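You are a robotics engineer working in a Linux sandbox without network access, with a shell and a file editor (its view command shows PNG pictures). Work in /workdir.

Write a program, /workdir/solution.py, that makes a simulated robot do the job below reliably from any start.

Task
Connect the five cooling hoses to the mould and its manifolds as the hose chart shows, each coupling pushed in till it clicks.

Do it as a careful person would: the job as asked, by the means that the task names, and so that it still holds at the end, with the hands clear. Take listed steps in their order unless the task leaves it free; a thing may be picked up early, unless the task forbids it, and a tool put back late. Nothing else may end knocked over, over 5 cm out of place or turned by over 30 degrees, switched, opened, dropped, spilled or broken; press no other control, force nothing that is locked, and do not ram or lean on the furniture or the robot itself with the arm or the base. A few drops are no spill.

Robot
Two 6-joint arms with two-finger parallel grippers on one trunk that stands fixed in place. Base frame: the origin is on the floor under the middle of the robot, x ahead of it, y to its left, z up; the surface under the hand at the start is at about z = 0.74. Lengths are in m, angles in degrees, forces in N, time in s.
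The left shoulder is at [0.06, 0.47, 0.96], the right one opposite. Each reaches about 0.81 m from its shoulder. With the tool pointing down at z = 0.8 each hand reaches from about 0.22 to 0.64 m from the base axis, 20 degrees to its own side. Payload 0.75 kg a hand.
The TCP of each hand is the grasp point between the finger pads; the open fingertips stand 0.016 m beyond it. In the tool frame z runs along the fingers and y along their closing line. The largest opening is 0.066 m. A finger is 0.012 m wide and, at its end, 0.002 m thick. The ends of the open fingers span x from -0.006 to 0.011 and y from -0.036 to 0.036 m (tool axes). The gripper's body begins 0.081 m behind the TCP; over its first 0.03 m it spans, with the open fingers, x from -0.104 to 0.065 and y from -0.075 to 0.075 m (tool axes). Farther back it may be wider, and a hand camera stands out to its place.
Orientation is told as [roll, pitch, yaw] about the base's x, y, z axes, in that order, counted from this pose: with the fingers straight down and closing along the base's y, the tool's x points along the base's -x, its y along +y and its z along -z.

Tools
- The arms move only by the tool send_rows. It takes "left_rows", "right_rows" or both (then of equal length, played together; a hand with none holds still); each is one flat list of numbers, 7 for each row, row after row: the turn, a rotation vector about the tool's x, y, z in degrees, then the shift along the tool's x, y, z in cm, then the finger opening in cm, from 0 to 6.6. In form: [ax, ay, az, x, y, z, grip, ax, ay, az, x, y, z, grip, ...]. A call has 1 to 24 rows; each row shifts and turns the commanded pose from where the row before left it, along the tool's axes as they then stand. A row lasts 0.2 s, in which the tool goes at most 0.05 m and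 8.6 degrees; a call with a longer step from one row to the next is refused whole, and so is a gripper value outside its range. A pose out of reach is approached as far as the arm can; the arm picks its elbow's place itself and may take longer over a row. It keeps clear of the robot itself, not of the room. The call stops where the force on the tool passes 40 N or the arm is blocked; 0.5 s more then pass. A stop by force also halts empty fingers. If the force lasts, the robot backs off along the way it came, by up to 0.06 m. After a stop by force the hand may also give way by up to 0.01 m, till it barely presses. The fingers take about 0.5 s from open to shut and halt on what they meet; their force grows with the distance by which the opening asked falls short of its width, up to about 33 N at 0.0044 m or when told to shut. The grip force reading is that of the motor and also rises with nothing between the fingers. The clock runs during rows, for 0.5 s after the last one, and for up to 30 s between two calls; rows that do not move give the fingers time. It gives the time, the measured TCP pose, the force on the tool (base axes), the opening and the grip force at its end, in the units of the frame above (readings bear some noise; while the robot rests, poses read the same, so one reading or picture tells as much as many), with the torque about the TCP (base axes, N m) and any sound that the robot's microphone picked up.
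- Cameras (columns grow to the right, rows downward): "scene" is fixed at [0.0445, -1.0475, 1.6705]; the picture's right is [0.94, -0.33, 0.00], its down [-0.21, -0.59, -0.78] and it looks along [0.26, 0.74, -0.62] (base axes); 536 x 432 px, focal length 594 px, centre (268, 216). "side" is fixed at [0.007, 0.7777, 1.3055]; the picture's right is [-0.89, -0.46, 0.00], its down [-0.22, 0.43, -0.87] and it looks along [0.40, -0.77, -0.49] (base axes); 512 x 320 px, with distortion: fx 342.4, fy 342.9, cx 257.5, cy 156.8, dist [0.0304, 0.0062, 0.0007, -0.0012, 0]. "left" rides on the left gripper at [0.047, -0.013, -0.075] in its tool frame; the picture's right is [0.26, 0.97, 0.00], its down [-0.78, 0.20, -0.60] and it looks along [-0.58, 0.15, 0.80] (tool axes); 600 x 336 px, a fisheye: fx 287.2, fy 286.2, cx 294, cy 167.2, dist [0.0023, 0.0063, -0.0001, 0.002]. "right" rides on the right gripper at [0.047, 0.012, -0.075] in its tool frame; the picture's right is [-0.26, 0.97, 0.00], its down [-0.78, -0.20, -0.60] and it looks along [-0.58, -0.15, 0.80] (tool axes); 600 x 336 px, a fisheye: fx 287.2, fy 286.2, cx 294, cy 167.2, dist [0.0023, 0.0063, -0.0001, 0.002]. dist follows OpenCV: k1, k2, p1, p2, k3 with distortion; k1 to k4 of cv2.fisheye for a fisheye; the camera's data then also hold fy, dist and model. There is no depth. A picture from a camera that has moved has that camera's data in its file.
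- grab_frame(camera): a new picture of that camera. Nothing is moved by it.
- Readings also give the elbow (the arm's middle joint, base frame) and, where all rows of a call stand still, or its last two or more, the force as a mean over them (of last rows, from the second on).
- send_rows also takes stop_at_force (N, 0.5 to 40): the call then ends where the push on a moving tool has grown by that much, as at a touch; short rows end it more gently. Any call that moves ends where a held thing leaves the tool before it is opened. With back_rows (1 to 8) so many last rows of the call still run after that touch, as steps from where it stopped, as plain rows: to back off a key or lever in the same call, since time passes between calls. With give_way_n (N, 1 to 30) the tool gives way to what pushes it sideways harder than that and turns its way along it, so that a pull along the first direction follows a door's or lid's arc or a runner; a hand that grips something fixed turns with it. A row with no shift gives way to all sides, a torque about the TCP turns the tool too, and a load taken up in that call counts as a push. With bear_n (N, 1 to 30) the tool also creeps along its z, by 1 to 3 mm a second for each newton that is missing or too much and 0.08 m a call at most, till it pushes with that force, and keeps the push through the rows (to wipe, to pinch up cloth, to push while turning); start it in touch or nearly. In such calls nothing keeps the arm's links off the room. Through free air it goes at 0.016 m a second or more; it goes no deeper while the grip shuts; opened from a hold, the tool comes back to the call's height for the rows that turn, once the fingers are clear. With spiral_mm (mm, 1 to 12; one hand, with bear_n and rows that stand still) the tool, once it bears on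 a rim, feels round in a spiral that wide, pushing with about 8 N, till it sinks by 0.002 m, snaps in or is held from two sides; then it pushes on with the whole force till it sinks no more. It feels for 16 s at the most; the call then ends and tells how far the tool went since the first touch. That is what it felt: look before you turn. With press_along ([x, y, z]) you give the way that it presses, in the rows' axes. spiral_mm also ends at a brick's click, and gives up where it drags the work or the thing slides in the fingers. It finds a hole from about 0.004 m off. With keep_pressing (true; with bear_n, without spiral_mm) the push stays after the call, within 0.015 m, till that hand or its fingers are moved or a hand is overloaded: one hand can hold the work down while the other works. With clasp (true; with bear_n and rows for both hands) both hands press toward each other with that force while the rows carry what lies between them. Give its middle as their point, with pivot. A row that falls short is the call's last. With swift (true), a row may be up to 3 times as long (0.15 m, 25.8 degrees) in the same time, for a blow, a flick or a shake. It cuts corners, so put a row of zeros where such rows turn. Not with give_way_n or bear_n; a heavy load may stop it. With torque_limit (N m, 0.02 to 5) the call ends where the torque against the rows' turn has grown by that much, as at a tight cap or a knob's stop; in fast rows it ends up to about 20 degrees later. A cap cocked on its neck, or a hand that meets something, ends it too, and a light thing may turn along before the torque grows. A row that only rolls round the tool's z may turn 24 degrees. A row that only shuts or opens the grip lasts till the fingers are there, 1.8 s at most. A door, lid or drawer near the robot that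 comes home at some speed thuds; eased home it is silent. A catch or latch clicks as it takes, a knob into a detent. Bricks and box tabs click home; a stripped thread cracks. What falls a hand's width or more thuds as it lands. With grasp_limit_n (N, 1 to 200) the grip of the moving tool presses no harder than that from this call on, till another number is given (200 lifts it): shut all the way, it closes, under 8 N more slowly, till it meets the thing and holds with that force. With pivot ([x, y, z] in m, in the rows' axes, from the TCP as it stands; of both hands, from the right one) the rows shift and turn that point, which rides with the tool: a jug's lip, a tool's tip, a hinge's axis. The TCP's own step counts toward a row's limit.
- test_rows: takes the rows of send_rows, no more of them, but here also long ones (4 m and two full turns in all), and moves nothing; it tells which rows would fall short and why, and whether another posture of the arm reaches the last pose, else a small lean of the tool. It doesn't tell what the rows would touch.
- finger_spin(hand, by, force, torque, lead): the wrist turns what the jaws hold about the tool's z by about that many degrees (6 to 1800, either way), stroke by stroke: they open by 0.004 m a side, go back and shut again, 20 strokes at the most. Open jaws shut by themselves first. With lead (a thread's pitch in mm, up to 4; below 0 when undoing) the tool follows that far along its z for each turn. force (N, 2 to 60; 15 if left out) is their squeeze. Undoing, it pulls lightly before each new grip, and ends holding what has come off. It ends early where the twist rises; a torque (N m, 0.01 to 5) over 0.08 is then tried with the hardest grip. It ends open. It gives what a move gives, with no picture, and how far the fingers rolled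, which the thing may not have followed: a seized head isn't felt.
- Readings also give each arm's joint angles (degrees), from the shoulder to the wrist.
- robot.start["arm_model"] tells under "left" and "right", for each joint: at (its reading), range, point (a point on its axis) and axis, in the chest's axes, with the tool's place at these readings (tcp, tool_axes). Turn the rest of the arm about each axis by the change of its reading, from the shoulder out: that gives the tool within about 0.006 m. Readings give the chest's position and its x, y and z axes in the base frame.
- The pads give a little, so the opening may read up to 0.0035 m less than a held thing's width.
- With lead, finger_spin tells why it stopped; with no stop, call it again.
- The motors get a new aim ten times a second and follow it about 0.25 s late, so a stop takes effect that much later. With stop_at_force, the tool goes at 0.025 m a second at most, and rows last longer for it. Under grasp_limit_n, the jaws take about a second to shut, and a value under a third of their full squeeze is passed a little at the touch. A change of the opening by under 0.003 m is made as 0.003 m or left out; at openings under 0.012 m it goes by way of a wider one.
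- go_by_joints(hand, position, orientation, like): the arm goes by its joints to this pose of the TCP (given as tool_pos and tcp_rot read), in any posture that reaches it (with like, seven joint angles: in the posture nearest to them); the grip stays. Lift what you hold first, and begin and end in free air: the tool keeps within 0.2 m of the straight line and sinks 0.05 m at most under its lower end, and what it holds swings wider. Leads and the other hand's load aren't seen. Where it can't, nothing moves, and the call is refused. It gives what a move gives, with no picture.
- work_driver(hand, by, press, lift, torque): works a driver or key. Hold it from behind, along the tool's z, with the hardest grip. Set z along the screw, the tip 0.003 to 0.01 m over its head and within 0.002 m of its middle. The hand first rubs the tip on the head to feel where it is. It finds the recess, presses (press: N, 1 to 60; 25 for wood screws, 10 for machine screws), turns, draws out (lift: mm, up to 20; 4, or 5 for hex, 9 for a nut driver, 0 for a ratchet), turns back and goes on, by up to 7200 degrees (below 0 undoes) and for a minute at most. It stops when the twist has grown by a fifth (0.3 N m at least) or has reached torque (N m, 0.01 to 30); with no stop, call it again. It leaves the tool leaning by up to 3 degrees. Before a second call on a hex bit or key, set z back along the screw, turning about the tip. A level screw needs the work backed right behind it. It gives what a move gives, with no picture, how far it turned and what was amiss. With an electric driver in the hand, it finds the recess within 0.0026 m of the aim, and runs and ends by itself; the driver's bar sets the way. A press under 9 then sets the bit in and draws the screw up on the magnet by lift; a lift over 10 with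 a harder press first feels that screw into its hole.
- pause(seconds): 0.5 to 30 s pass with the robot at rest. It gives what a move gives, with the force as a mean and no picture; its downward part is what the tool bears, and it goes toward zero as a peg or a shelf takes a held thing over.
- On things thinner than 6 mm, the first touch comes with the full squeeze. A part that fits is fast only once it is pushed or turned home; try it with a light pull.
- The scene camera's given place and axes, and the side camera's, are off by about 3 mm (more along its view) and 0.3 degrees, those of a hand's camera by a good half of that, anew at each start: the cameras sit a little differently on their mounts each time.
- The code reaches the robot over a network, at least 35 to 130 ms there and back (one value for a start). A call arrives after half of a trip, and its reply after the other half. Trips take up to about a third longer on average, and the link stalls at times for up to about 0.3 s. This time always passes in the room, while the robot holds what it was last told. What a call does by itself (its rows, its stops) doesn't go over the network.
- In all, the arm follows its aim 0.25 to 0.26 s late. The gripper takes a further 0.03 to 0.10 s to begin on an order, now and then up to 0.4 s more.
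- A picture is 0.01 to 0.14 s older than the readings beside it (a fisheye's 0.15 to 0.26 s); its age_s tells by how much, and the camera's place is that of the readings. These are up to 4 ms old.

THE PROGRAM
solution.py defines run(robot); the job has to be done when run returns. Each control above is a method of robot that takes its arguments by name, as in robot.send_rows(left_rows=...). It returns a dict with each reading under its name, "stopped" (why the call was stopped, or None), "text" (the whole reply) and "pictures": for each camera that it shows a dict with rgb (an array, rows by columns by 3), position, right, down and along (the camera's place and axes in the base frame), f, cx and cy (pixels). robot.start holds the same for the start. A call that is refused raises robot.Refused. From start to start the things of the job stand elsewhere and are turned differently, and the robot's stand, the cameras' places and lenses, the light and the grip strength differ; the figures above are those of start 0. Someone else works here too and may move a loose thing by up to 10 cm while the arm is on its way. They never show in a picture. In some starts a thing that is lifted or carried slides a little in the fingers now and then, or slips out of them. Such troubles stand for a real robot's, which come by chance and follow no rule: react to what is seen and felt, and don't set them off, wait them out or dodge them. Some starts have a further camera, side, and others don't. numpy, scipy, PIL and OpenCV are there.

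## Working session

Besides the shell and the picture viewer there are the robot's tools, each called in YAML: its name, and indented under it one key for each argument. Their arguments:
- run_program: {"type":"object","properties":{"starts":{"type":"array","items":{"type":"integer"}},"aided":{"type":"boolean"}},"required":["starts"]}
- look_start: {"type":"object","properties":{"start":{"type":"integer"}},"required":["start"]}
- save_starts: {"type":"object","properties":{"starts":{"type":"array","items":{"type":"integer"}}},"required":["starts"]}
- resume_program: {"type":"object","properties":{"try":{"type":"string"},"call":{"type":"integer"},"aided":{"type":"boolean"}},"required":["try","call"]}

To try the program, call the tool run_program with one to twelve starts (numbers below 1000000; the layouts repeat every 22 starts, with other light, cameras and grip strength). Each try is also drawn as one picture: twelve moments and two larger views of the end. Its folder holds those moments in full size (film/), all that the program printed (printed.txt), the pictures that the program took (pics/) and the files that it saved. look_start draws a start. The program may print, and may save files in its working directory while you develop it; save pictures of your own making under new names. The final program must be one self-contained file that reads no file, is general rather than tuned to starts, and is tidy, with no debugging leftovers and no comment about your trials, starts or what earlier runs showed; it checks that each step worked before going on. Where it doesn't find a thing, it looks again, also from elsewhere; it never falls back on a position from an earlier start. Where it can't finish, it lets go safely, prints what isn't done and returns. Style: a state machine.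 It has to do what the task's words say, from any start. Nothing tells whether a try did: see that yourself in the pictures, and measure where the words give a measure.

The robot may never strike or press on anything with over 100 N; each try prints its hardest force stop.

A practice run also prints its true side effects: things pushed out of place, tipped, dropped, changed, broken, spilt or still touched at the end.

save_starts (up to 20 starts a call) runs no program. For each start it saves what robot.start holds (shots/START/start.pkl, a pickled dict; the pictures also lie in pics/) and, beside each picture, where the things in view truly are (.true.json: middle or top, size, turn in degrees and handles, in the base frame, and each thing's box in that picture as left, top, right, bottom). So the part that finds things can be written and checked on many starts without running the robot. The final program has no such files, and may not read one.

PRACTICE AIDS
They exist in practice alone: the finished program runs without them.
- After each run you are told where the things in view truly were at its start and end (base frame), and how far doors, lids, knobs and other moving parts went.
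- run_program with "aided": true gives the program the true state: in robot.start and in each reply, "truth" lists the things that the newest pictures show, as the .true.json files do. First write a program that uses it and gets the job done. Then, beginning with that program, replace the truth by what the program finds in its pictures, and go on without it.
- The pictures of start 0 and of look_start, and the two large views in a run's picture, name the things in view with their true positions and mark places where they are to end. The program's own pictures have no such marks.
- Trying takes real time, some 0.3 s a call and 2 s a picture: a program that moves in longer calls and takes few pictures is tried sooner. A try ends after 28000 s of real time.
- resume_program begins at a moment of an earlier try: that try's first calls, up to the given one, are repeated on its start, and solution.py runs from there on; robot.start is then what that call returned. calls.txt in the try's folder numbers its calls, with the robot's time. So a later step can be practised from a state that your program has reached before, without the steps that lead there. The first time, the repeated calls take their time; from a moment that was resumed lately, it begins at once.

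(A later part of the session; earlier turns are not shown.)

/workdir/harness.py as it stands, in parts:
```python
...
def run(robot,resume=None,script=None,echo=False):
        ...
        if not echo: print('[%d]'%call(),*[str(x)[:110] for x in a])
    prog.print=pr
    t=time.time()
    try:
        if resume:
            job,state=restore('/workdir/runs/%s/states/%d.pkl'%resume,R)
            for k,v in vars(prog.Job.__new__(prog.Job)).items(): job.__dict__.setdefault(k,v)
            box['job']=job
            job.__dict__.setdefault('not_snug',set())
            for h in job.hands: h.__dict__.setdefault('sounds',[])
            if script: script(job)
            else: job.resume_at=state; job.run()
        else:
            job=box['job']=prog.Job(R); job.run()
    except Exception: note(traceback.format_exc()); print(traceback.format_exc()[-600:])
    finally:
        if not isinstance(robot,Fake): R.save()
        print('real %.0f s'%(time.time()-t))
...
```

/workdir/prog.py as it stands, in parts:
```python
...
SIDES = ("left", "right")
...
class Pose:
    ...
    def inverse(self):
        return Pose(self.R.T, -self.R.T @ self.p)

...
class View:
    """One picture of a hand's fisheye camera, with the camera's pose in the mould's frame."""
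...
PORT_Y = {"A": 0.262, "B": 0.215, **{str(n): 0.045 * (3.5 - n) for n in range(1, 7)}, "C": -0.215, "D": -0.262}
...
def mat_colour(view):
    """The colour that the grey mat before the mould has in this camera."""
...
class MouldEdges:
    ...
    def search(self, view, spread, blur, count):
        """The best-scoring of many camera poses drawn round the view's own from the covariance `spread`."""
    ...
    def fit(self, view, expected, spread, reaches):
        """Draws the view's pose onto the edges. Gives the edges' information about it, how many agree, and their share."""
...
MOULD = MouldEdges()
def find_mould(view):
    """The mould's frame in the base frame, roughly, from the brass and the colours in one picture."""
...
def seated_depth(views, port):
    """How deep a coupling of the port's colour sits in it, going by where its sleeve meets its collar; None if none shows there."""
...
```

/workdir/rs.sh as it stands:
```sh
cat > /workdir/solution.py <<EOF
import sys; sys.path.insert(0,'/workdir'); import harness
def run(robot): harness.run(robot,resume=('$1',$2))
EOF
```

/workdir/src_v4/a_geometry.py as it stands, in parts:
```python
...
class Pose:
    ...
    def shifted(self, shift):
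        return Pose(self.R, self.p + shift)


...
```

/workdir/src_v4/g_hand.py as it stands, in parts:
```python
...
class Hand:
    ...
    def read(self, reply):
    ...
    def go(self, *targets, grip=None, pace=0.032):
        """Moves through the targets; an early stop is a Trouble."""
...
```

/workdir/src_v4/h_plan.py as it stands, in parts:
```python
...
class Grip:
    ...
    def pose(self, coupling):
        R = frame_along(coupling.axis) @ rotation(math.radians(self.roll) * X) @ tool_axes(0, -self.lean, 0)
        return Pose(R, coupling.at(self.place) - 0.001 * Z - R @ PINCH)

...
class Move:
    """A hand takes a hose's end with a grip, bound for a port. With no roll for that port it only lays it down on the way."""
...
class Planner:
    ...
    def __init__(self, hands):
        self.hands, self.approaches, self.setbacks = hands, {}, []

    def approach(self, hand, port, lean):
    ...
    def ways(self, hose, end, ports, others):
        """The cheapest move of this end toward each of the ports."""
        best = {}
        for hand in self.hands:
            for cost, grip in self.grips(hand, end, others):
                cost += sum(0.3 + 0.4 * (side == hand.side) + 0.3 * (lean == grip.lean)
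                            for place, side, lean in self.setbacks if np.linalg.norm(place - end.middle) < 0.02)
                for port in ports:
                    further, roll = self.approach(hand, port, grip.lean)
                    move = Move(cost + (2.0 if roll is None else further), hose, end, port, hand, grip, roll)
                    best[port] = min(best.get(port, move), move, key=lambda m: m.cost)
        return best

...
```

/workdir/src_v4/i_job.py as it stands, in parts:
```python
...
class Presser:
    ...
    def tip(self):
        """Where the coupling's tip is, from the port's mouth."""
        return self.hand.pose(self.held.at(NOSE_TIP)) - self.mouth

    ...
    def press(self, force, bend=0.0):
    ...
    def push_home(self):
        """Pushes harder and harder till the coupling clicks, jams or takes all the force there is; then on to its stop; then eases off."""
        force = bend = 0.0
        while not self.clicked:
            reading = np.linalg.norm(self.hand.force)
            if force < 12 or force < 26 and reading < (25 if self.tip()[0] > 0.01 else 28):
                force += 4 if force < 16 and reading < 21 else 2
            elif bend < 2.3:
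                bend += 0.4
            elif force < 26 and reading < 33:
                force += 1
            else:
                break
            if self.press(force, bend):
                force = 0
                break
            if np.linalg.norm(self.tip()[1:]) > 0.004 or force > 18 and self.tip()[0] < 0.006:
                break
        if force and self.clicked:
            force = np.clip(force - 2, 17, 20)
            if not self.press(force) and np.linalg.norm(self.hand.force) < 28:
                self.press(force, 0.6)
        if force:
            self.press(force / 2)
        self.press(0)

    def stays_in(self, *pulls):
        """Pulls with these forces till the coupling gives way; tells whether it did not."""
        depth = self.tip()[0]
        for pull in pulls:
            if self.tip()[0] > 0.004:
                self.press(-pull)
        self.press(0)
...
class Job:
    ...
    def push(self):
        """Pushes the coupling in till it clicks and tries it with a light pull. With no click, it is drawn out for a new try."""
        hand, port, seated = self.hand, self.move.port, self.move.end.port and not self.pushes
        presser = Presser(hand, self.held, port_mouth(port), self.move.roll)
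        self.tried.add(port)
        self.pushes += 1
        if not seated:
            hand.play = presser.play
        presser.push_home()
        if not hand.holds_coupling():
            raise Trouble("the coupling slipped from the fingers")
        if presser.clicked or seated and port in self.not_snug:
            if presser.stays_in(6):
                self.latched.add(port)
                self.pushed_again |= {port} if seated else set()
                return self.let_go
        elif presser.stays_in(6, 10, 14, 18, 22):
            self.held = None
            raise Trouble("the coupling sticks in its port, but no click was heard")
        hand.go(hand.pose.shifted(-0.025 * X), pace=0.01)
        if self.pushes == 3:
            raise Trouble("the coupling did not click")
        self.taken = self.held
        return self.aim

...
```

View /workdir/tmp/a.png

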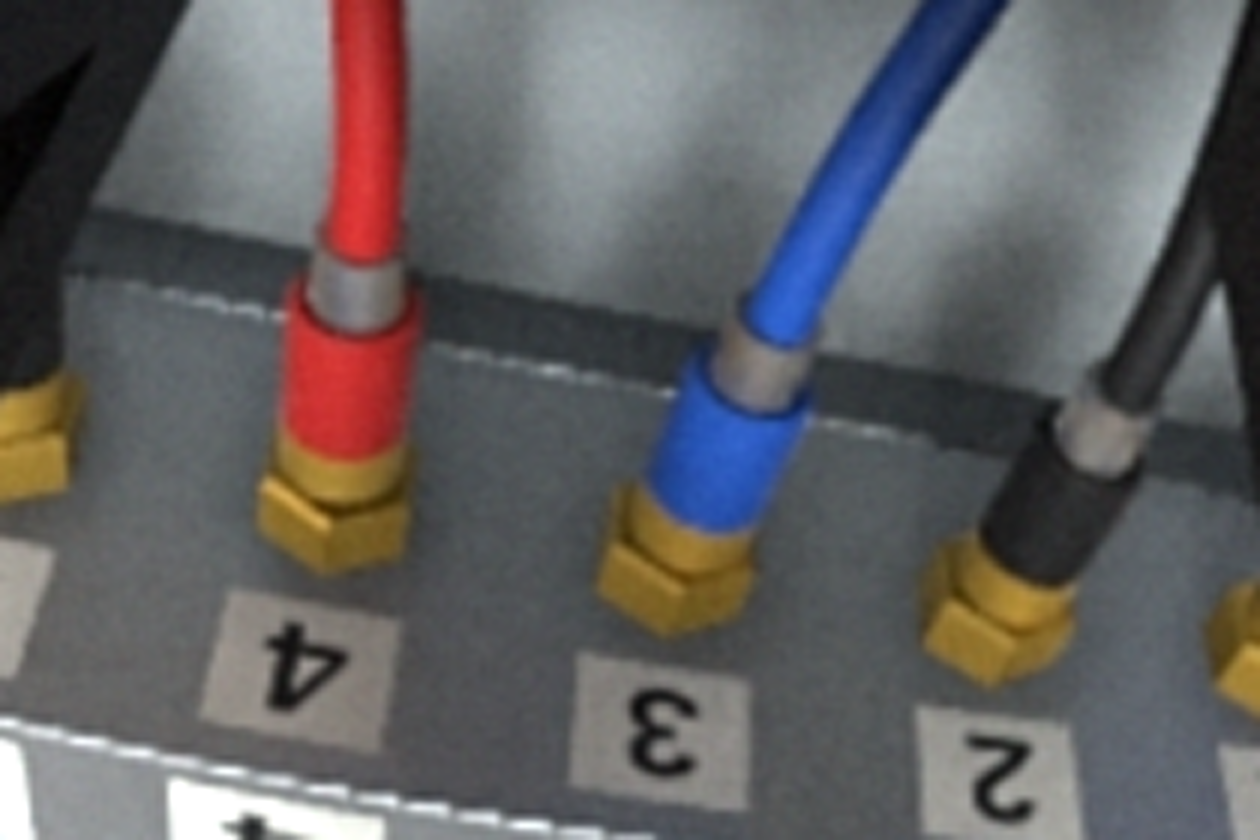

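```bash
cd /workdir && cat src/c_mould.py src/d_arm.py; sed -n 1,60p src/b_camera.py; cat runs/038_start166/pics/659_left.json
```

```text
# ---------------------------------------------------------------- the mould
# The mould's frame: the origin lies on the table under the middle of its front face; x leads into it, y to the left.

PORT_HEIGHT, PORT_FACE = 0.050, -0.0102
PORT_Y = {"A": 0.262, "B": 0.215, **{str(n): 0.045 * (3.5 - n) for n in range(1, 7)}, "C": -0.215, "D": -0.262}
MANIFOLD_Y, MANIFOLD_HALF_WIDTH, MANIFOLD_DEPTH = 0.2385, 0.047, 0.045
MOULD_TOP = 0.092


def port_mouth(port):
    return np.array([PORT_FACE, PORT_Y[port], PORT_HEIGHT])


def behind_mould(eye, point):
    """Whether the line of sight to the point meets the mould, a manifold or the ports."""
    line = eye + np.linspace(0, 1, 80)[:, None] * (point - eye)
    wide, high = np.abs(line[:, 1]) < MANIFOLD_Y + MANIFOLD_HALF_WIDTH, line[:, 2]
    return bool(np.any(wide & (high < MOULD_TOP) & (line[:, 0] > np.where(np.abs(high - PORT_HEIGHT) < 0.011, PORT_FACE, 0))))


def mat_colour(view):
    """The colour that the grey mat before the mould has in this camera."""
    x, y = np.meshgrid(np.arange(-0.16, -0.03, 0.005), np.arange(-0.4, 0.4, 0.005))
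    pixels = view.project(np.stack([x, y, 0 * x], -1).reshape(-1, 3))
    u, v = np.round(pixels[view.shows(pixels)]).astype(int).T
    colours = view.rgb[v, u].astype(float)
    return np.median(colours[colours.min(1) > np.percentile(colours.min(1), 40)], 0)


class MouldEdges:
    """Points on the sharp edges of the mould and its manifolds, each with the colour step that crosses it."""

    def __init__(self):
        self.rows = []
        for y in PORT_Y.values():
            self.add_port(y)
            self.add_label((0, y, 0.0756), 0.0111 * Y, 0.0102 * Z, -X)
            self.add_label((0.0175, y, MOULD_TOP), 0.0133 * Y, 0.0135 * X, Z)
        for y, colour in ((MANIFOLD_Y, BLUE), (-MANIFOLD_Y, RED)):
            self.add_label((0, y, 0.0214), 0.0222 * Y, 0.0093 * Z, -X)
            for side in (Y, -Y):
                foot = y * Y + MANIFOLD_HALF_WIDTH * side + 0.01 * Z
                self.add_line(foot, foot + 0.08 * Z, side, -side, colour, -1, 6)
                foot = foot + MANIFOLD_DEPTH * X
                self.add_line(foot, foot + 0.08 * Z, X, side, colour, -1, 6)
        self.add_line((0, -0.165, 0), (0, 0.165, 0), -Z, -X, LIGHT, 1, 24)
        table = np.array(self.rows)
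        self.points, self.tangents, self.outward, self.facing = (table[:, k:k + 3] for k in range(0, 12, 3))
        self.channel, self.sign, self.slant = table[:, 12].astype(int), table[:, 13], table[:, 14]

    def add_line(self, a, b, outward, facing, channel, sign, count, slant=0.02):
        a, b = np.asarray(a, float), np.asarray(b, float)
        for share in 0.1 + 0.8 * (np.arange(count) + 0.5) / count:
            self.rows.append(np.r_[a + share * (b - a), unit(b - a), outward, facing, channel, sign, slant])

    def add_label(self, middle, u, v, facing):
        for a, b in ((u, v), (-u, v), (v, u), (-v, u)):
            self.add_line(middle + a - b, middle + a + b, unit(a), facing, LIGHT, -1, 3, slant=0.2)

    def add_port(self, y):
        def radial(degrees):
            return np.array([0, math.cos(math.radians(degrees)), math.sin(math.radians(degrees))])

        back = np.array([0, y, PORT_HEIGHT])
        front = back + PORT_FACE * X
        for angle in range(0, 360, 30):
            self.rows.append(np.r_[front + 0.00537 * radial(angle), radial(angle + 90), radial(angle), -X, YELLOW, 1, 0.2])
        for angle in range(0, 360, 60):
            a, b, flat = 0.01066 * radial(angle - 30), 0.01066 * radial(angle + 30), radial(angle)
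            self.add_line(front + a, front + b, flat, -flat, YELLOW, -1, 2)
            self.add_line(back + a, back + b, flat, flat, YELLOW, -1, 2)

    def facing_the_camera(self, view):
        sight = unit(view.pose.p - self.points)
        return ((sight * self.facing).sum(1) > self.slant) & (sight[:, 0] < -0.1) & (sight @ view.pose.R[:, 2] < -0.3)

    def gradient_match(self, view, blur):
        """A function that scores camera poses (arrays of R and p) by how well the picture's edges agree."""
        fields, use = view.gradients(blur, 4), self.facing_the_camera(view)
        points, channel = self.points[use], self.channel[use]
        normals = view.normals(points, self.tangents[use], self.outward[use])[1] * self.sign[use, None]
        height, width = view.hidden.shape

        def score(R, p):
            u, v = np.moveaxis(np.round(view.image_of((points - p[:, None]) @ R)).astype(int), -1, 0)
            inside = (u >= 0) & (u < width) & (v >= 0) & (v < height)
            return ((fields[channel, v * inside, u * inside] * normals).sum(-1) * inside).sum(1)
        return score

    def search(self, view, spread, blur, count):
        """The best-scoring of many camera poses drawn round the view's own from the covariance `spread`."""
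        score, start = self.gradient_match(view, blur), view.pose
        draw = np.random.default_rng(0)
        root = np.linalg.cholesky(spread + 1e-12 * np.eye(6))
        kept = np.zeros((1, 6))
        for scale in (1.0, 0.35, 0.12):
            twists = kept[draw.integers(len(kept), size=count)] + scale * draw.normal(size=(count, 6)) @ root.T
            twists = np.concatenate([kept, twists])
            turned = Rotation.from_rotvec(twists[:, 3:]).as_matrix() @ start.R
            scores = np.concatenate([score(turned[k:k + 500], start.p + twists[k:k + 500, :3]) for k in range(0, len(twists), 500)])
            kept = twists[np.argsort(-scores)[:12]]
        return start.plus(kept[0])

    def fit(self, view, expected, spread, reaches):
        """Draws the view's pose onto the edges. Gives the edges' information about it, how many agree, and their share."""
        prior = np.linalg.inv(spread)
        for reach in reaches:
            pixels, normals = view.normals(self.points, self.tangents, self.outward)
            use = np.flatnonzero(self.facing_the_camera(view) & view.shows(pixels))
            if len(use) < 12:
                return np.zeros((6, 6)), 0, 0.0
            found, spots = view.edges(pixels[use], normals[use], self.channel[use], self.sign[use], reach)
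            points, spots, normals = self.points[use][found], spots[found], normals[use][found]
            for _ in range(3):
                def misses(twist):
                    pose = view.pose.plus(twist)
                    return ((view.image_of((points - pose.p) @ pose.R) - spots) * normals).sum(1)
                miss = misses(np.zeros(6))
                slope = np.stack([(misses(1e-5 * step) - miss) / 1e-5 for step in np.eye(6)], 1)
                weight = 1 / (1 + (miss / (0.22 * reach)) ** 2) ** 2 / (0.4 * reach) ** 2
                information = slope.T @ (slope * weight[:, None])
                pull = slope.T @ (weight * miss) + prior @ view.pose.minus(expected)
                view.pose = view.pose.plus(-np.linalg.solve(information + prior, pull))
        agree = int((np.abs(miss) < 0.8).sum())
        return information, agree, agree / len(use)


MOULD = MouldEdges()


def find_mould(view):
    """The mould's frame in the base frame, roughly, from the brass and the colours in one picture."""
    brass = view.shades["brass"]
    maps = np.array([cv2.GaussianBlur(cv2.dilate(brass, disc(3)), (0, 0), 2.5) - cv2.GaussianBlur(brass, (0, 0), 12),
                     *(cv2.GaussianBlur(view.shades[colour], (0, 0), 4) for colour in ("blue", "red"))]) * ~view.hidden
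    marks = [(*port_mouth(port) + 0.004 * X, 0, 1.0) for port in PORT_Y]
    for y, layer in ((MANIFOLD_Y, 1), (-MANIFOLD_Y, 2)):
        marks += [(0, y + dy, z, layer, 0.25) for dy in (-0.038, 0, 0.038) for z in (0.038, 0.075)]
        marks += [(0, y + dy, z, layer, -0.25) for dy in (-0.075, 0.075) for z in (0.02, 0.05)]
    marks = np.array(marks)
    x, y = (g.ravel() for g in np.meshgrid(np.arange(0.40, 0.70, 0.005), np.arange(-0.25, 0.25, 0.005)))
    origins = np.stack([x, y, np.full_like(x, TABLE_HEIGHT)], 1)
    best = (-np.inf, None)
    for yaw in np.radians(np.arange(-24, 25, 2)):
        R = rotation(yaw * Z)
        u, v = np.moveaxis(view.project(origins[:, None] + marks[:, :3] @ R.T), -1, 0)
        scores = ndimage.map_coordinates(maps, [np.broadcast_to(marks[:, 3], u.shape), v, u], order=0) @ marks[:, 4]
        if scores.max() > best[0]:
            best = (scores.max(), Pose(R, origins[scores.argmax()]))
    return best[1]
# ---------------------------------------------------------------- an arm's geometry and its errors

TABLE_HEIGHT = 0.74
JOINTS = [0, 1, 3, 4, 5, 6]


class Chain:
    """The arm's kinematics as the robot tells them, in the base frame."""

    def __init__(self, start, side):
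        model = start["arm_model"][side]
        chest = Pose(orthonormal(np.array(start["chest axes"]).T), start["chest position"])
        self.at = np.radians(np.array(model["at"])[JOINTS])
        self.points = chest(np.array(model["point"])[JOINTS])
        self.axes = unit(np.array(model["axis"])[JOINTS]) @ chest.R.T
        self.tool = chest @ Pose(orthonormal(np.array(model["tool_axes"]).T), model["tcp"])

    def links(self, q):
        """The tool's pose, and each joint's axis and point."""
        R, p, axes, points = np.eye(3), np.zeros(3), np.empty((6, 3)), np.empty((6, 3))
        for k in range(6):
            axes[k], points[k] = R @ self.axes[k], R @ self.points[k] + p
            R = R @ rotation(self.axes[k] * (q[k] - self.at[k]))
            p = points[k] - R @ self.points[k]
        return Pose(R, p) @ self.tool, axes, points

    def pose(self, q):
        return self.links(q)[0]

    def solve(self, target, q):
        """Joint angles near q that put the tool at the target, or None."""
        for _ in range(25):
            pose, axes, points = self.links(q)
            miss = target.minus(pose)
            if np.abs(miss).max() < 2e-6:
                return q
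            jacobian = np.concatenate([np.cross(axes, pose.p - points), axes], 1).T
            step = np.linalg.solve(jacobian.T @ jacobian + 1e-7 * np.eye(6), jacobian.T @ miss)
            q = q + step * min(1.0, 0.5 / np.abs(step).max())
        return None

    def weight_moments(self, q):
        """Roughly the moments of the arm's weight on its joints."""
        pose, axes, points = self.links(q)
        masses = ((points[2], 0.7, 2), (points[4], 0.6, 3), ((points[4] + pose.p) / 2, 0.9, 6))
        return sum(np.cross(place - points, -9.8 * mass * Z) * axes * (np.arange(6) < carriers)[:, None]
                   for place, mass, carriers in masses).sum(1)


class Calibration:
    """A Kalman filter for where an arm truly is in the mould's frame, fed by its camera's views of the mould.

    State: the base's shift and turn, the joints' offsets, their give under weight, the camera's seat on the hand,
    and a further offset of each joint that holds only near the present posture.
    """

    BASE, OFFSET, GIVE, SEAT, LOCAL = (slice(k, k + 6) for k in range(0, 30, 6))
    LOCAL_SPREAD = np.radians([0.08, 0.1, 0.15, 0.25, 0.25, 0.25])
    LOCAL_RANGE = math.radians(35)

    def __init__(self, chain, mould, mount, doubt):
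        self.chain, self.base, self.mount = chain, mould.inverse(), mount
        self.state = np.zeros(30)
        self.covariance = np.diag(np.r_[doubt, doubt, 0.005, 0.003, 0.003, 4 * doubt,
                                        np.radians([1.2, 1.2, 1.5, 3, 2.5, 4.5]),
                                        np.radians([0.01, 0.1, 0.3, 0.5, 0.7, 0.01]),
                                        [0.002] * 3, [0.004] * 3, self.LOCAL_SPREAD] ** 2)
        self.posture = None

    def errors(self, q, state):
        return state[self.OFFSET] + state[self.GIVE] * (self.chain.weight_moments(q) - [0, 8, 4, 0, 0, 0]) + state[self.LOCAL]

    def camera(self, q, state=None):
        state = self.state if state is None else state
        return self.base.plus(state[self.BASE]) @ self.chain.pose(q + self.errors(q, state)) @ self.mount.plus(state[self.SEAT])

    def tool(self, q):
        return self.camera(q) @ self.mount.inverse()

    def joints_for(self, tool, q):
        """The joint readings near q at which the tool truly has this pose, or None."""
        hand = self.base.plus(self.state[self.BASE]).inverse() @ tool @ self.mount @ self.mount.plus(self.state[self.SEAT]).inverse()
        true = self.chain.solve(hand, q + self.errors(q, self.state))
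        return None if true is None else true - self.errors(true - self.state[self.OFFSET], self.state)

    def moved_to(self, q):
        if self.posture is not None:
            keep = np.ones(30)
            keep[self.LOCAL] = math.exp(-np.linalg.norm(q - self.posture) / self.LOCAL_RANGE - 0.01)
            self.state = self.state * keep
            self.covariance = self.covariance * np.outer(keep, keep)
            self.covariance[self.LOCAL, self.LOCAL] += np.diag((1 - keep[self.LOCAL] ** 2) * self.LOCAL_SPREAD ** 2)
        self.posture = q

    def slope(self, q):
        pose = self.camera(q)
        return np.stack([self.camera(q, self.state + 1e-5 * step).minus(pose) / 1e-5 for step in np.eye(30)], 1)

    def locate(self, view, q):
        """Gives the view its true pose: from the mould where it shows well enough, else from the joints. Tells which."""
        expected, slope = self.camera(q), self.slope(q)
        spread = slope @ self.covariance @ slope.T + np.diag([2e-4] * 3 + [1e-3] * 3) ** 2
        view.pose = expected
        pixels = view.focal[0] * math.sqrt(np.trace(spread[3:, 3:]) + np.trace(spread[:3, :3]) / 0.2 ** 2)
        if pixels > 12:
            view.pose = MOULD.search(view, spread, 2.5, 6000)
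        view.agree = 0  #DBG
        for attempt in range(2):
            information, agree, share = MOULD.fit(view, expected, 2 * spread, (5, 4, 3, 2, 2))
            if agree >= 30 and share > 0.45:
                break
            view.pose = expected
            if attempt == 1:
                return False
            view.pose = MOULD.search(view, 2 * spread, 2.0, 1500)
        prior = np.linalg.inv(2 * spread)
        noise = np.linalg.inv(information + 1e-3 * prior)
        seen = noise @ (information + prior) @ view.pose.minus(expected)
        noise = noise + np.diag([1e-4] * 3 + [5e-4] * 3) ** 2
        total = np.linalg.inv(slope @ self.covariance @ slope.T + noise)
        gain = self.covariance @ slope.T @ total
        self.state = self.state + gain @ seen
        self.covariance = self.covariance - gain @ slope @ self.covariance
        self.covariance = (self.covariance + self.covariance.T) / 2
        view.agree = agree  #DBG
        return True
# ---------------------------------------------------------------- pictures

LIGHT, YELLOW, BLUE, RED = range(4)
MAT_LEVEL = 150.0

# Outlines of the two fingers in the left hand's picture (pixels) at three openings; the right hand's are mirrored.
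OUTLINE_OPENINGS = (0.0156, 0.040, 0.066)
FINGER_OUTLINES = np.array([
    [[(-9, 345), (12, 300), (57, 222), (57, 188), (74, 138), (104, 119), (155, 129), (277, 97), (274, 118), (236, 240), (207, 345)],
     [(-60, 345), (-50, 280), (-15, 200), (-2, 145), (16, 116), (45, 107), (100, 119), (243, 91), (239, 112), (187, 250), (159, 345)],
     [(-99, 345), (-99, 260), (-70, 190), (-55, 135), (-35, 105), (-5, 96), (50, 108), (207, 83), (206, 107), (124, 290), (98, 345)]],
    [[(322, 110), (390, 157), (446, 196), (492, 204), (516, 219), (526, 250), (512, 288), (542, 345), (318, 345), (319, 240), (313, 133)],
     [(353, 118), (430, 170), (488, 206), (531, 214), (549, 229), (556, 255), (546, 288), (578, 345), (365, 345), (358, 240), (344, 140)],
     [(384, 127), (470, 179), (522, 213), (556, 221), (573, 234), (580, 255), (568, 284), (596, 345), (407, 345), (390, 240), (374, 148)]]])


def disc(radius):
    return cv2.getStructuringElement(cv2.MORPH_ELLIPSE, (2 * radius + 1, 2 * radius + 1))


class View:
    """One picture of a hand's fisheye camera, with the camera's pose in the mould's frame."""

    def __init__(self, picture, side, opening, white=None):
        self.rgb, self.side, self.opening = picture["rgb"], side, opening
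        self.focal = np.array([picture["f"], picture.get("fy", picture["f"])])
        self.centre = np.array([picture["cx"], picture["cy"]])
        self.dist = np.asarray(picture.get("dist", np.zeros(4)), float)
        self.reported = Pose(orthonormal(np.array([picture["right"], picture["down"], picture["along"]]).T),
                             picture["position"])
        self.pose = self.reported
        self.smooth = cv2.GaussianBlur(self.rgb.astype(np.float32), (0, 0), 0.7)
        if white is not None:
            self.smooth *= (MAT_LEVEL / white).astype(np.float32)
        r, g, b = np.moveaxis(self.smooth, -1, 0)
        self.channels = np.stack([0.3 * r + 0.5 * g + 0.2 * b, (r + g) / 2 - b, b - r, r - g])
        self.hidden = self.finger_mask()
        _, yellow, blue, red = self.channels / (self.channels[LIGHT] + 15)
        self.shades = {"brass": np.clip((yellow - 1.5 * np.maximum(red - 0.4, 0) - 0.15) / 0.3, 0, 1),
                       "blue": np.clip((blue - 0.25) / 0.4, 0, 1), "red": np.clip((red - 0.55) / 0.4, 0, 1)}

    def finger_mask(self):
        """The pixels that the fingers cover, and the dark corners outside the lens's circle."""
        mask = np.ones(self.rgb.shape[:2], np.uint8)
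        cv2.circle(mask, tuple(int(c) for c in self.centre), int(1.09 * self.focal[0]), 0, -1)
        for finger in FINGER_OUTLINES:
            outline = np.array([np.interp(self.opening, OUTLINE_OPENINGS, c) for c in finger.reshape(3, -1).T]).reshape(-1, 2)
            if self.side == "right":
                outline[:, 0] = 2 * self.centre[0] - outline[:, 0]
            cv2.fillPoly(mask, [np.round(outline).astype(np.int32)], 1)
        core, rim = cv2.erode(mask, disc(12)) > 0, cv2.dilate(mask, disc(12)) > 0
        brightest = self.smooth.max(-1)
        dark = brightest < 1.35 * np.percentile(brightest[core], 80) + 6
        dark = cv2.morphologyEx((core | rim & dark).astype(np.uint8), cv2.MORPH_OPEN, disc(1))
        labels = cv2.connectedComponents(dark)[1]
        return cv2.dilate(np.isin(labels, np.unique(labels[core & (dark > 0)])).astype(np.uint8), disc(2)) > 0

    def spread(self, angle):
        k, a2 = self.dist, angle * angle
        return 1 + a2 * (k[0] + a2 * (k[1] + a2 * (k[2] + a2 * k[3])))
{"position": [0.3562, 0.035, 0.93], "right": [-0.1881, 0.9822, -0.0035], "down": [0.7099, 0.1384, 0.6906], "along": [0.6787, 0.1274, -0.7232], "f": 287.2, "cx": 294.0, "cy": 167.2, "fy": 286.2, "dist": [0.0023, 0.0063, -0.0001, 0.002], "model": "fisheye", "age_s": 0.215}
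```

```bash
cd /workdir && cat > t21.py <<'E'
import sys,glob,json,os,numpy as np,cv2,prog
from prog import *
prog.note=lambda *a:None
def load(f,side,white=None,op=0.066):
    d=json.load(open(f[:-4]+'.json')); d['rgb']=cv2.imread(f)[...,::-1].copy(); return View(d,side,op,white)
for run in sys.argv[1:]:
    fs=sorted(glob.glob(f'runs/{run}/pics/*_left.png')+glob.glob(f'runs/{run}/pics/*_right.png'),key=lambda f:int(os.path.basename(f).split('_')[0]))
    first={s:[f for f in fs if s in os.path.basename(f)][0] for s in SIDES}
    base={};white={}
    for s in SIDES:
        v=load(first[s],s); M=find_mould(v); base[s]=M.inverse(); v.pose=base[s]@v.reported; white[s]=mat_colour(v)
    views=[]
    for f in fs[-5:]:
        s='left' if 'left' in os.path.basename(f) else 'right'
        v=load(f,s,white[s]); e=v.pose=base[s]@v.reported
        sp=np.diag([0.012]*3+[0.06]*3)**2
        v.pose=MOULD.search(v,sp,2.5,12000); _,ag,sh=MOULD.fit(v,e,4*sp,(5,4,3,2,2))
        if ag>=30 and sh>.45: views.append(v)
    print(run,len(views),' '.join('%s:%s'%(p,'%.1f'%(1e3*d) if (d:=seated_depth(views,p)) else None) for p in PORT_Y))
E
python3 t21.py $(cd runs; ls -d 038_*)
```

```text
038_start155 5 A:14.5 B:14.5 1:14.8 2:14.2 3:15.0 4:14.2 5:14.0 6:14.5 C:14.5 D:13.5
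038_start159 5 A:14.5 B:14.8 1:14.2 2:None 3:None 4:None 5:14.8 6:14.2 C:14.2 D:14.2
038_start160 4 A:14.5 B:14.5 1:15.0 2:14.5 3:14.2 4:14.5 5:None 6:None C:15.0 D:14.2
038_start163 5 A:14.5 B:15.0 1:14.5 2:14.0 3:13.8 4:14.8 5:14.0 6:14.5 C:14.0 D:14.5
038_start165 5 A:15.2 B:14.8 1:14.5 2:14.2 3:14.8 4:15.0 5:None 6:None C:14.5 D:15.0
038_start166 5 A:14.8 B:14.8 1:None 2:None 3:None 4:13.8 5:14.5 6:14.2 C:14.0 D:14.5
038_start167 5 A:14.5 B:14.5 1:14.2 2:14.5 3:14.0 4:14.0 5:15.0 6:14.8 C:14.5 D:14.5
038_start168 4 A:14.8 B:14.5 1:14.5 2:14.5 3:14.8 4:None 5:None 6:None C:None D:None
038_start169 5 A:15.0 B:15.0 1:15.0 2:14.0 3:14.8 4:14.5 5:13.5 6:15.0 C:14.2 D:14.8
038_start173 5 A:14.2 B:15.0 1:14.8 2:14.5 3:15.0 4:14.5 5:14.5 6:14.8 C:14.0 D:14.2
```

```bash
cd /workdir && cat > t22.py <<'E'
import re,glob,sys,numpy as np
rows=[]
for f in sorted(sum((glob.glob(f'runs/{r}_*/notes.txt') for r in sys.argv[1:]),[])):
    L=open(f).read().split('\n'); port=None
    for i,l in enumerate(L):
        if ' move ' in l: m=re.search(r'move (\w+) \w+ \[.*?\] (\w)',l); port=m.groups()
        if 'press' in l and ('snap' in l or 'click' in l):
            seq=[];j=i-1
            while 'press' in L[j]:
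                m=re.search(r'press (-?\d+)/\S+ \[\s*(\S+)',L[j]); seq.append((int(m[1]),float(m[2]),'stopped' in L[j])); j+=1
                if j==i-0 and False: break
            rows.append((f.split('/')[1],port,seq))
for r,p,s in rows:
    pull=[k for k,x in enumerate(s) if x[0]<0]
    if pull:
        k=pull[0]; d=s[k+1][1]-s[k-1][1]
        flag = d<-0.7 or max(x[1] for x in s)-s[-1][1]>1.3
        if flag: print(r,p,' '.join('%d:%.1f%s'%(a,b,'S'*c) for a,b,c in s))
D=np.array([[s[1][1]-s[0][1],max(x[1] for x in s)-s[1][1],s[-1][1]-s[-3][1]] for r,p,s in rows if len(s)>4])
print(len(D)); print(np.percentile(D,[0,2,10,50,90,98,100],axis=0).round(2))
print('stops at click',sum(s[1][2] for r,p,s in rows),'after',sum(any(x[2] for x in s[2:]) for r,p,s in rows))
E
python3 t22.py 031 034 039
```

```text
034_start141 ('right', 'D') 20:11.5 20:15.6 18:15.9 19:16.1 9:16.1 0:15.8 -6:15.1 0:15.0
034_start141 ('right', '6') 19:15.1 21:16.6 18:17.0 9:17.0 0:16.8 -6:16.0 0:16.0
039_start163 ('right', 'D') 21:12.1 21:15.9 18:16.1 19:16.7 9:16.6 0:16.1 -6:15.7 0:15.4
230
[[ 1.2   0.   -0.8 ]
 [ 1.82  0.   -0.6 ]
 [ 3.4   0.1  -0.4 ]
 [ 3.9   0.4  -0.2 ]
 [ 4.3   0.9   0.  ]
 [ 4.74  1.38  0.1 ]
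 [ 5.3   1.9   0.3 ]]
stops at click 0 after 5
```

```bash
cd /workdir && python3 - <<'E'
import glob,json,os
fs=sorted(glob.glob('runs/038_start166/pics/*.json'),key=lambda f:int(os.path.basename(f).split('_')[0]))
out=[]
for f in fs:
    d=json.load(open(f)); p=d['position']
    if p[0]>0.42 and 'scene' not in f: out.append('%s(%.0f,%.0f,%.0f)'%(os.path.basename(f)[:-5],p[0]*1e3,p[1]*1e3,p[2]*1e3))
print(' '.join(out))
E
grep -c . runs/038_start166/calls.txt; ls runs/038_start166/pics/*.png | wc -l; grep -c grab_frame runs/038_start166/calls.txt
```

```text
316_left(421,148,863) 319_left(430,147,865) 372_left(427,298,872) 375_left(437,298,873) 485_right(428,-53,872)
609
154
150
```

```bash
cd /workdir && cat >> t22.py <<'E'
print()
for r,p,s in rows:
    if len(s)>4 and max(x[1] for x in s)-s[0][1]<3.3: print(r,p,' '.join('%d:%.1f%s'%(a,b,'S'*c) for a,b,c in s))
E
python3 t22.py 025 031 034 039 | tail -32
```

```text
025_start77 ('left', '3') 19:12.2 19:17.1 18:17.2 9:17.2 0:17.1 -6:16.3 0:16.3
025_start79 ('right', 'C') 20:14.9 21:15.2 19:14.6S 10:14.4 0:13.9 -6:8.7 0:8.6
025_start94 ('left', 'A') 23:11.4 25:14.3 22:15.1 23:15.3 11:15.1 0:14.9 -6:14.1 0:14.0
034_start141 ('right', 'D') 20:11.5 20:15.6 18:15.9 19:16.1 9:16.1 0:15.8 -6:15.1 0:15.0
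034_start141 ('right', '6') 19:15.1 21:16.6 18:17.0 9:17.0 0:16.8 -6:16.0 0:16.0
039_start163 ('right', 'D') 21:12.1 21:15.9 18:16.1 19:16.7 9:16.6 0:16.1 -6:15.7 0:15.4
350
[[ 0.3  0.  -5.3]
 [ 2.1  0.  -0.6]
 [ 3.4  0.1 -0.4]
 [ 3.9  0.4 -0.2]
 [ 4.3  1.   0. ]
 [ 4.7  1.5  0.1]
 [ 5.3  2.   0.3]]
stops at click 0 after 9

025_start67 ('left', 'B') 24:15.0 26:17.7 22:17.9 11:17.9 0:18.0 -6:17.9 0:17.9
025_start79 ('right', 'C') 20:14.9 21:15.2 19:14.6S 10:14.4 0:13.9 -6:8.7 0:8.6
025_start89 ('left', '1') 22:13.6 24:16.1 22:16.3 11:16.3 0:16.1 -6:16.0 0:16.0
031_start113 ('left', '3') 22:13.5 22:15.2 22:15.3 11:15.3 0:15.0 -6:14.8 0:15.0
031_start120 ('left', 'A') 26:20.4 27:21.8 22:22.6 11:22.6 0:22.7 -6:22.5 0:22.6
031_start130 ('right', 'D') 20:13.1 22:15.2 22:15.9 11:15.8 0:15.7 -6:15.3 0:15.3
034_start132 ('right', '4') 21:13.4 21:14.8 18:15.2 9:15.3 0:15.3 -6:15.0 0:15.2
034_start133 ('left', '3') 20:14.0 22:15.9 20:16.0 10:15.9 0:15.7 -6:15.6 0:15.8
034_start138 ('right', 'C') 26:13.6 27:14.8 20:15.2 10:15.3 0:15.3 -6:15.3 0:15.2
034_start141 ('right', '6') 19:15.1 21:16.6 18:17.0 9:17.0 0:16.8 -6:16.0 0:16.0
039_start166 ('left', 'B') 18:12.9 20:15.8 18:15.9 19:16.1 9:16.0 0:16.0 -6:15.8 0:15.8
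039_start166 ('right', '4') 21:13.5 23:15.6 20:15.6 10:15.5 0:15.4 -6:15.4 0:15.5
```

```bash
cd /workdir && python3 - <<'E'
import glob,json,os
fs=sorted(glob.glob('runs/038_start166/pics/*.json'),key=lambda f:int(os.path.basename(f).split('_')[0]))[4:]
C=[l.split() for l in open('runs/038_start166/calls.txt')]
g=[int(c[0]) for c in C if c[-1]=='grab_frame']
for k,(f,c) in enumerate(zip(fs,g)):
    d=json.load(open(f)); p=d['position']
    gap=(g[k+1]-c) if k+1<len(g) else 0
    if gap>9: print(c,'next',g[k+1],os.path.basename(f)[:-5],'(%.0f,%.0f,%.0f)'%tuple(1e3*x for x in p))
E
grep -n "move \|snap" runs/039_start166/notes.txt | cut -c1-120 | head -24
```

```text
51 next 73 063_right (420,-144,862)
107 next 130 129_left (407,102,849)
165 next 183 194_left (403,54,845)
219 next 242 253_left (418,250,859)
281 next 300 319_left (430,147,865)
334 next 356 375_left (437,298,873)
390 next 410 434_right (409,-5,857)
439 next 460 485_right (428,-53,872)
487 next 510 535_right (418,-192,860)
552 next 572 602_right (408,32,856)
578 next 597 629_right (414,28,861)
11:[33] move right red [-101.3 -250.5    8. ] C {'lean': 17, 'roll': 0, 'place': -0.006, 'opening': 0.034} roll 0 cost 0
40:[60]   press 20/0.0 [15.4 -0.9  0.9] [-27.3  -3.3  -1.6] snap  b0.4 [0.1 0.4]
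54:[88] move left black [-117.8   64.     8. ] 2 {'lean': 25, 'roll': 0, 'place': -0.006, 'opening': 0.034} roll 0 cost 
85:[116]   press 21/0.0 [15.9  0.6  0.7] [-19.9  -0.7   2.3] snap  b0.8 [0.1 0.1]
99:[143] move left blue [-152.1   19.2    8. ] 3 {'lean': 25, 'roll': 0, 'place': -0.006, 'opening': 0.034} roll 0 cost 
128:[170]   press 22/3.3 [16.1  0.3  0.6] [-15.5  -1.9   0.5] snap  b0.0 [0.  0.3]
142:[197] move left blue [-150.8  150.2    8. ] B {'lean': 17, 'roll': 0, 'place': -0.006, 'opening': 0.034} roll 0 cost
171:[225]   press 20/0.0 [15.8 -0.   1. ] [-20.3   0.6  -1.2] snap  b0.4 [0.1 0.2]
186:[254] move left blue [-179.6  202.6    8. ] 1 {'lean': 9, 'roll': 0, 'place': -0.006, 'opening': 0.034} roll 0 cost 
222:[287]   press 21/0.0 [15.2  0.5  0.7] [-21.3   2.   -0.4] snap  b0.8 [0.  0.4]
237:[315] move left blue [-142.7  315.4    8. ] A {'lean': 9, 'roll': 0, 'place': -0.006, 'opening': 0.034} roll 0 cost 
268:[343]   press 24/0.0 [16.   0.2  1.6] [-17.   -0.2  -2.9] snap  b0.4 [-0.1  0.7]
283:[369] move right black [-112.8  -71.1    8. ] 5 {'lean': 25, 'roll': 0, 'place': -0.006, 'opening': 0.034} roll 8 co
313:[397]   press 21/9.5 [16.1 -0.7  0.5] [-22.8  -8.7  -2.5] snap  b0.8 [-0.6  0.1]
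327:[418] move right red [-106.7 -354.4    8. ] 6 {'lean': 9, 'roll': 0, 'place': -0.006, 'opening': 0.034} roll 8 cost 
358:[447]   press 23/8.2 [15.5 -0.8  1. ] [-14.7   1.2   3. ] snap  b0.8 [-0.8  0.7]
372:[466] move right red [-113.9 -332.3    8. ] D {'lean': 17, 'roll': 0, 'place': -0.006, 'opening': 0.034} roll 0 cost
402:[494]   press 22/0.0 [15.2 -0.9  0.9] [-20.9   3.    0.3] snap  b0.4 [0.4 0.5]
416:[513] move right red [-89.6 -75.4   8. ] 4 {'lean': 25, 'roll': 0, 'place': -0.006, 'opening': 0.034} roll 16 cost 2
505:[598]   press 23/16.0 [15.6 -1.1  0.6] [-25.1 -15.4  -6. ] snap  b1.2 [-0.9  0.3]
```

```bash
cd /workdir && sed -n 576,600p runs/038_start166/calls.txt | tr '\n' ';'; cat > solution.py <<'E'
def run(robot):
    s = robot.start
    print(s.get("heard"), s.get("stopped"), s["right_tool_pos"], s["right_ft_force"], s["right_opening"])
    r = robot.grab_frame(camera="scene")
    for t in r["truth"]:
        if "red" in str(t): print({k: v for k, v in t.items() if k != "box"})
E
```

```text
576 808.2 s send_rows;577 809.3 s send_rows;578 809.4 s grab_frame;579 811.5 s send_rows;580 812.6 s send_rows;581 813.7 s send_rows;582 815.0 s send_rows;583 816.3 s send_rows;584 817.6 s send_rows;585 818.9 s send_rows;586 820.1 s send_rows;587 821.4 s send_rows;588 822.7 s send_rows;589 823.9 s send_rows;590 825.4 s send_rows;591 826.6 s send_rows;592 827.9 s send_rows;593 829.1 s send_rows;594 830.6 s send_rows;595 832.7 s send_rows;596 835.0 s send_rows;597 835.1 s grab_frame;598 837.5 s send_rows;599 837.6 s grab_frame;600 840.4 s send_rows;
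```

resume_program:
  try: "038_start166"
  call: 590
  aided: true

```text
start 166: the program ran to its end; ended at 826 s after 1 calls; force stops 2, the hardest at 40 N; side effects: wh plug3a is still touched; picture: runs/040_start166/film.png
truly, at the start (base frame, m): blue hose middle [0.263, 0.338, 0.745]; blue coupling middle [0.386, 0.369, 0.748], turned -105.0 degrees; blue coupling middle [0.356, 0.253, 0.748], turned -105.0 degrees; blue hose middle [0.267, 0.122, 0.747]; blue coupling middle [0.375, 0.183, 0.748], turned -88.0 degrees; blue coupling middle [0.382, 0.069, 0.748], turned -89.0 degrees; black hose middle [0.303, 0.06, 0.745]; black coupling middle [0.418, 0.114, 0.748], turned -93.0 degrees; black coupling middle [0.411, -0.006, 0.748], turned -93.0 degrees; red hose middle [0.31, -0.178, 0.745]; red coupling middle [0.397, -0.086, 0.748], turned -72.0 degrees; red coupling middle [0.434, -0.2, 0.748], turned -72.0 degrees; red hose middle [0.359, -0.41, 0.745]; red coupling middle [0.428, -0.304, 0.748], turned -61.0 degrees; red coupling middle [0.486, -0.409, 0.748], turned -61.0 degrees
truly, at the end (base frame, m): blue hose middle [0.404, 0.238, 0.775]; blue coupling middle [0.513, 0.312, 0.79], turned -91.0 degrees; blue coupling middle [0.513, 0.163, 0.79], turned -90.0 degrees; blue hose middle [0.408, 0.17, 0.773]; blue coupling middle [0.513, 0.265, 0.79], turned -90.0 degrees; blue coupling middle [0.513, 0.073, 0.79], turned -93.0 degrees; black hose middle [0.405, 0.051, 0.769]; black coupling middle [0.513, 0.118, 0.79], turned -91.0 degrees; black coupling middle [0.513, -0.017, 0.79], turned -90.0 degrees; red hose middle [0.409, -0.069, 0.773]; red coupling middle [0.512, 0.028, 0.79], turned -91.0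 degrees; red coupling middle [0.513, -0.165, 0.79], turned -90.0 degrees; red hose middle [0.405, -0.137, 0.773]; red coupling middle [0.513, -0.063, 0.79], turned -89.0 degrees; red coupling middle [0.513, -0.212, 0.79], turned -90.0 degrees
snap stopped in row 3 (right hand): the force on the tool passed its limit at 40 N (the readings are from after the stop); the commanded pose is now the measured one [0.5041, 0.0287, 0.8048] [11.5, 14.9, 1.4] 0.0146
{'name': 'red hose', 'centre': [0.409, -0.069, 0.773], 'corners': [[0.373, -0.011, 0.766], [0.37, -0.119, 0.759], [0.489, -0.165, 0.789], [0.488, 0.028, 0.791]], 'top_z': 0.792}
{'name': 'red coupling', 'centre': [0.512, 0.028, 0.79], 'size': [0.016, 0.016, 0.052], 'yaw': -91.0, 'tilt': 89, 'foot_top_z': [0.781, 0.8]}
{'name': 'red coupling', 'centre': [0.513, -0.165, 0.79], 'size': [0.016, 0.016, 0.052], 'yaw': -90.0, 'tilt': 91, 'foot_top_z': [0.78, 0.799]}
{'name': 'red hose', 'centre': [0.405, -0.137, 0.773], 'corners': [[0.368, -0.081, 0.767], [0.356, -0.178, 0.759], [0.489, -0.212, 0.79], [0.489, -0.063, 0.789]], 'top_z': 0.79}
{'name': 'red coupling', 'centre': [0.513, -0.063, 0.79], 'size': [0.016, 0.016, 0.052], 'yaw': -89.0, 'tilt': 91, 'foot_top_z': [0.78, 0.8]}
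{'name': 'red coupling', 'centre': [0.513, -0.212, 0.79], 'size': [0.016, 0.016, 0.052], 'yaw': -90.0, 'tilt': 91, 'foot_top_z': [0.781, 0.799]}
```

```bash
cd /workdir && cp final_v4.py solution.py && diff -rq src src_v4; cat build.py; ls runs | tail -3
```

```text
import glob,re
def build():
    s='\n\n'.join(open(f).read().rstrip('\n')+'\n' for f in sorted(glob.glob('/workdir/src/*.py')))
    open('/workdir/prog.py','w').write(s+'\n\nnote=snapshot=lambda *a,**k:None\n')
    open('/workdir/final.py','w').write(''.join(l for l in s.splitlines(True) if not l.rstrip().endswith('#DBG')))
if __name__=='__main__': build()
039_start163
039_start166
040_start166
```

```bash
cd /workdir && python3 - <<'E'
import re,glob,collections
# per (hand, port): pushes, clicks, force stops, from the runs that have notes
S=collections.defaultdict(lambda:[0,0,0])
for f in sorted(sum((glob.glob(f'runs/{r}_*/notes.txt') for r in ('025','031','034','039')),[])):
    key=None; inpush=False
    for l in open(f):
        m=re.search(r'move (\w+) \w+ \[.*?\] (\w) .* roll (\S+) cost',l)
        if m: key=(m[1],m[2],m[3])
        if '-- push' in l: S[key][0]+=1
        if 'press' in l:
            S[key][1]+= 'snap' in l
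            S[key][2]+= 'stopped' in l
for k in sorted(S): print(k,S[k])
E
```

```text
('left', '1', '0') [35, 35, 0]
('left', '2', '-8') [4, 3, 1]
('left', '2', '0') [33, 32, 0]
('left', '3', '-16') [1, 1, 0]
('left', '3', '0') [32, 31, 0]
('left', '4', '0') [14, 13, 1]
('left', '5', '-16') [3, 3, 0]
('left', '5', '-8') [8, 3, 4]
('left', '5', '0') [4, 4, 1]
('left', 'A', '0') [35, 35, 0]
('left', 'B', '0') [36, 35, 0]
('right', '3', '0') [3, 3, 1]
('right', '4', '0') [6, 5, 1]
('right', '4', '16') [15, 10, 6]
('right', '4', '24') [6, 5, 0]
('right', '4', '8') [4, 2, 1]
('right', '5', '0') [10, 10, 1]
('right', '5', '16') [1, 1, 0]
('right', '5', '8') [14, 13, 2]
('right', '6', '0') [28, 26, 1]
('right', '6', '8') [10, 9, 3]
('right', 'C', '0') [37, 36, 2]
('right', 'D', '0') [39, 35, 0]
```

```bash
cd /workdir && python3 - <<'E'
def sub(f,a,b):
    s=open(f).read(); assert s.count(a)==1,(f,a,s.count(a)); open(f,'w').write(s.replace(a,b))
sub('src/i_job.py','''        self.press(0)
        return self.tip()[0] > max(depth - 0.003, 0.004)
''','''        self.press(0)
        return self.tip()[0] > max(depth - 0.003, 0.004)

    def take_up_play(self):
        """Sets a latched coupling back against its stop after a pull."""
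        self.press(13)
        self.press(0)
''')
sub('src/i_job.py','''            if presser.stays_in(6):
                self.latched.add(port)
''','''            if presser.stays_in(6):
                presser.take_up_play()
                self.latched.add(port)
''')
sub('src/i_job.py','''        hand.go(hand.pose.shifted(-0.025 * X), pace=0.01)
        if self.pushes == 3:''','''        self.planner.failed_pushes.append((hand.side, port))
        hand.go(hand.pose.shifted(-0.025 * X), pace=0.01)
        if self.pushes == 3:''')
sub('src/h_plan.py','''        self.hands, self.approaches, self.setbacks = hands, {}, []
''','''        self.hands, self.approaches, self.setbacks, self.failed_pushes = hands, {}, [], []
''')
sub('src/h_plan.py','''        """The cheapest move of this end toward each of the ports."""
''','''        """The cheapest move of this end toward each of the ports. What has failed before costs more."""
''')
sub('src/h_plan.py','''                    move = Move(cost + (2.0 if roll is None else further), hose, end, port, hand, grip, roll)
''','''                    failures = sum(p == port and (roll is None or side == hand.side) for side, p in self.failed_pushes)
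                    move = Move(cost + (2.0 if roll is None else further) + 0.5 * failures, hose, end, port, hand, grip, roll)
''')
sub('harness.py',"            job.__dict__.setdefault('not_snug',set())\n","            job.__dict__.setdefault('not_snug',set()); job.planner.__dict__.setdefault('failed_pushes',[])\n")
E
python3 build.py && ls runs/039_start163/states | tr '\n' ' ' | grep -o "5[0-9][0-9].pkl" | tr '\n' ' '; ./rs.sh 039_start163 514; cat solution.py
```

```text
503.pkl 504.pkl 514.pkl 532.pkl 542.pkl 555.pkl 556.pkl 559.pkl 561.pkl 573.pkl 577.pkl 582.pkl 583.pkl 594.pkl import sys; sys.path.insert(0,'/workdir'); import harness
def run(robot): harness.run(robot,resume=('039_start163',514))
```

resume_program:
  try: "039_start163"
  call: 514

```text
start 163: the program ran to its end; ended at 910 s after 187 calls; force stops 3, the hardest at 40 N; side effects: none; picture: runs/041_start163/film.png
truly, at the start (base frame, m): blue hose middle [0.358, 0.441, 0.745]; blue coupling middle [0.484, 0.457, 0.748], turned -111.0 degrees; blue coupling middle [0.44, 0.345, 0.748], turned -111.0 degrees; blue hose middle [0.313, 0.255, 0.745]; blue coupling middle [0.431, 0.3, 0.748], turned -97.0 degrees; blue coupling middle [0.415, 0.181, 0.748], turned -97.0 degrees; black hose middle [0.327, 0.05, 0.745]; black coupling middle [0.432, 0.12, 0.748], turned -85.0 degrees; black coupling middle [0.443, 0.0, 0.748], turned -85.0 degrees; red hose middle [0.349, -0.083, 0.745]; red coupling middle [0.471, -0.05, 0.748], turned -103.0 degrees; red coupling middle [0.443, -0.167, 0.748], turned -103.0 degrees; red hose middle [0.359, -0.332, 0.745]; red coupling middle [0.477, -0.288, 0.748], turned -98.0 degrees; red coupling middle [0.46, -0.407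, 0.748], turned -98.0 degrees
truly, at the end (base frame, m): blue hose middle [0.404, 0.237, 0.773]; blue coupling middle [0.513, 0.312, 0.79], turned -90.0 degrees; blue coupling middle [0.513, 0.163, 0.79], turned -90.0 degrees; blue hose middle [0.408, 0.171, 0.772]; blue coupling middle [0.513, 0.265, 0.79], turned -90.0 degrees; blue coupling middle [0.513, 0.073, 0.789], turned -91.0 degrees; black hose middle [0.406, 0.05, 0.767]; black coupling middle [0.513, 0.118, 0.79], turned -90.0 degrees; black coupling middle [0.513, -0.017, 0.79], turned -90.0 degrees; red hose middle [0.405, -0.137, 0.774]; red coupling middle [0.513, -0.062, 0.79], turned -90.0 degrees; red coupling middle [0.513, -0.212, 0.79], turned -90.0 degrees; red hose middle [0.409, -0.068, 0.772]; red coupling middle [0.513, 0.028, 0.79], turned -90.0 degrees; red coupling middle [0.513, -0.165, 0.79], turned -90.0 degrees
[579] Setback: the coupling did not click
[701] All five hoses are connected.
real 155 s
```

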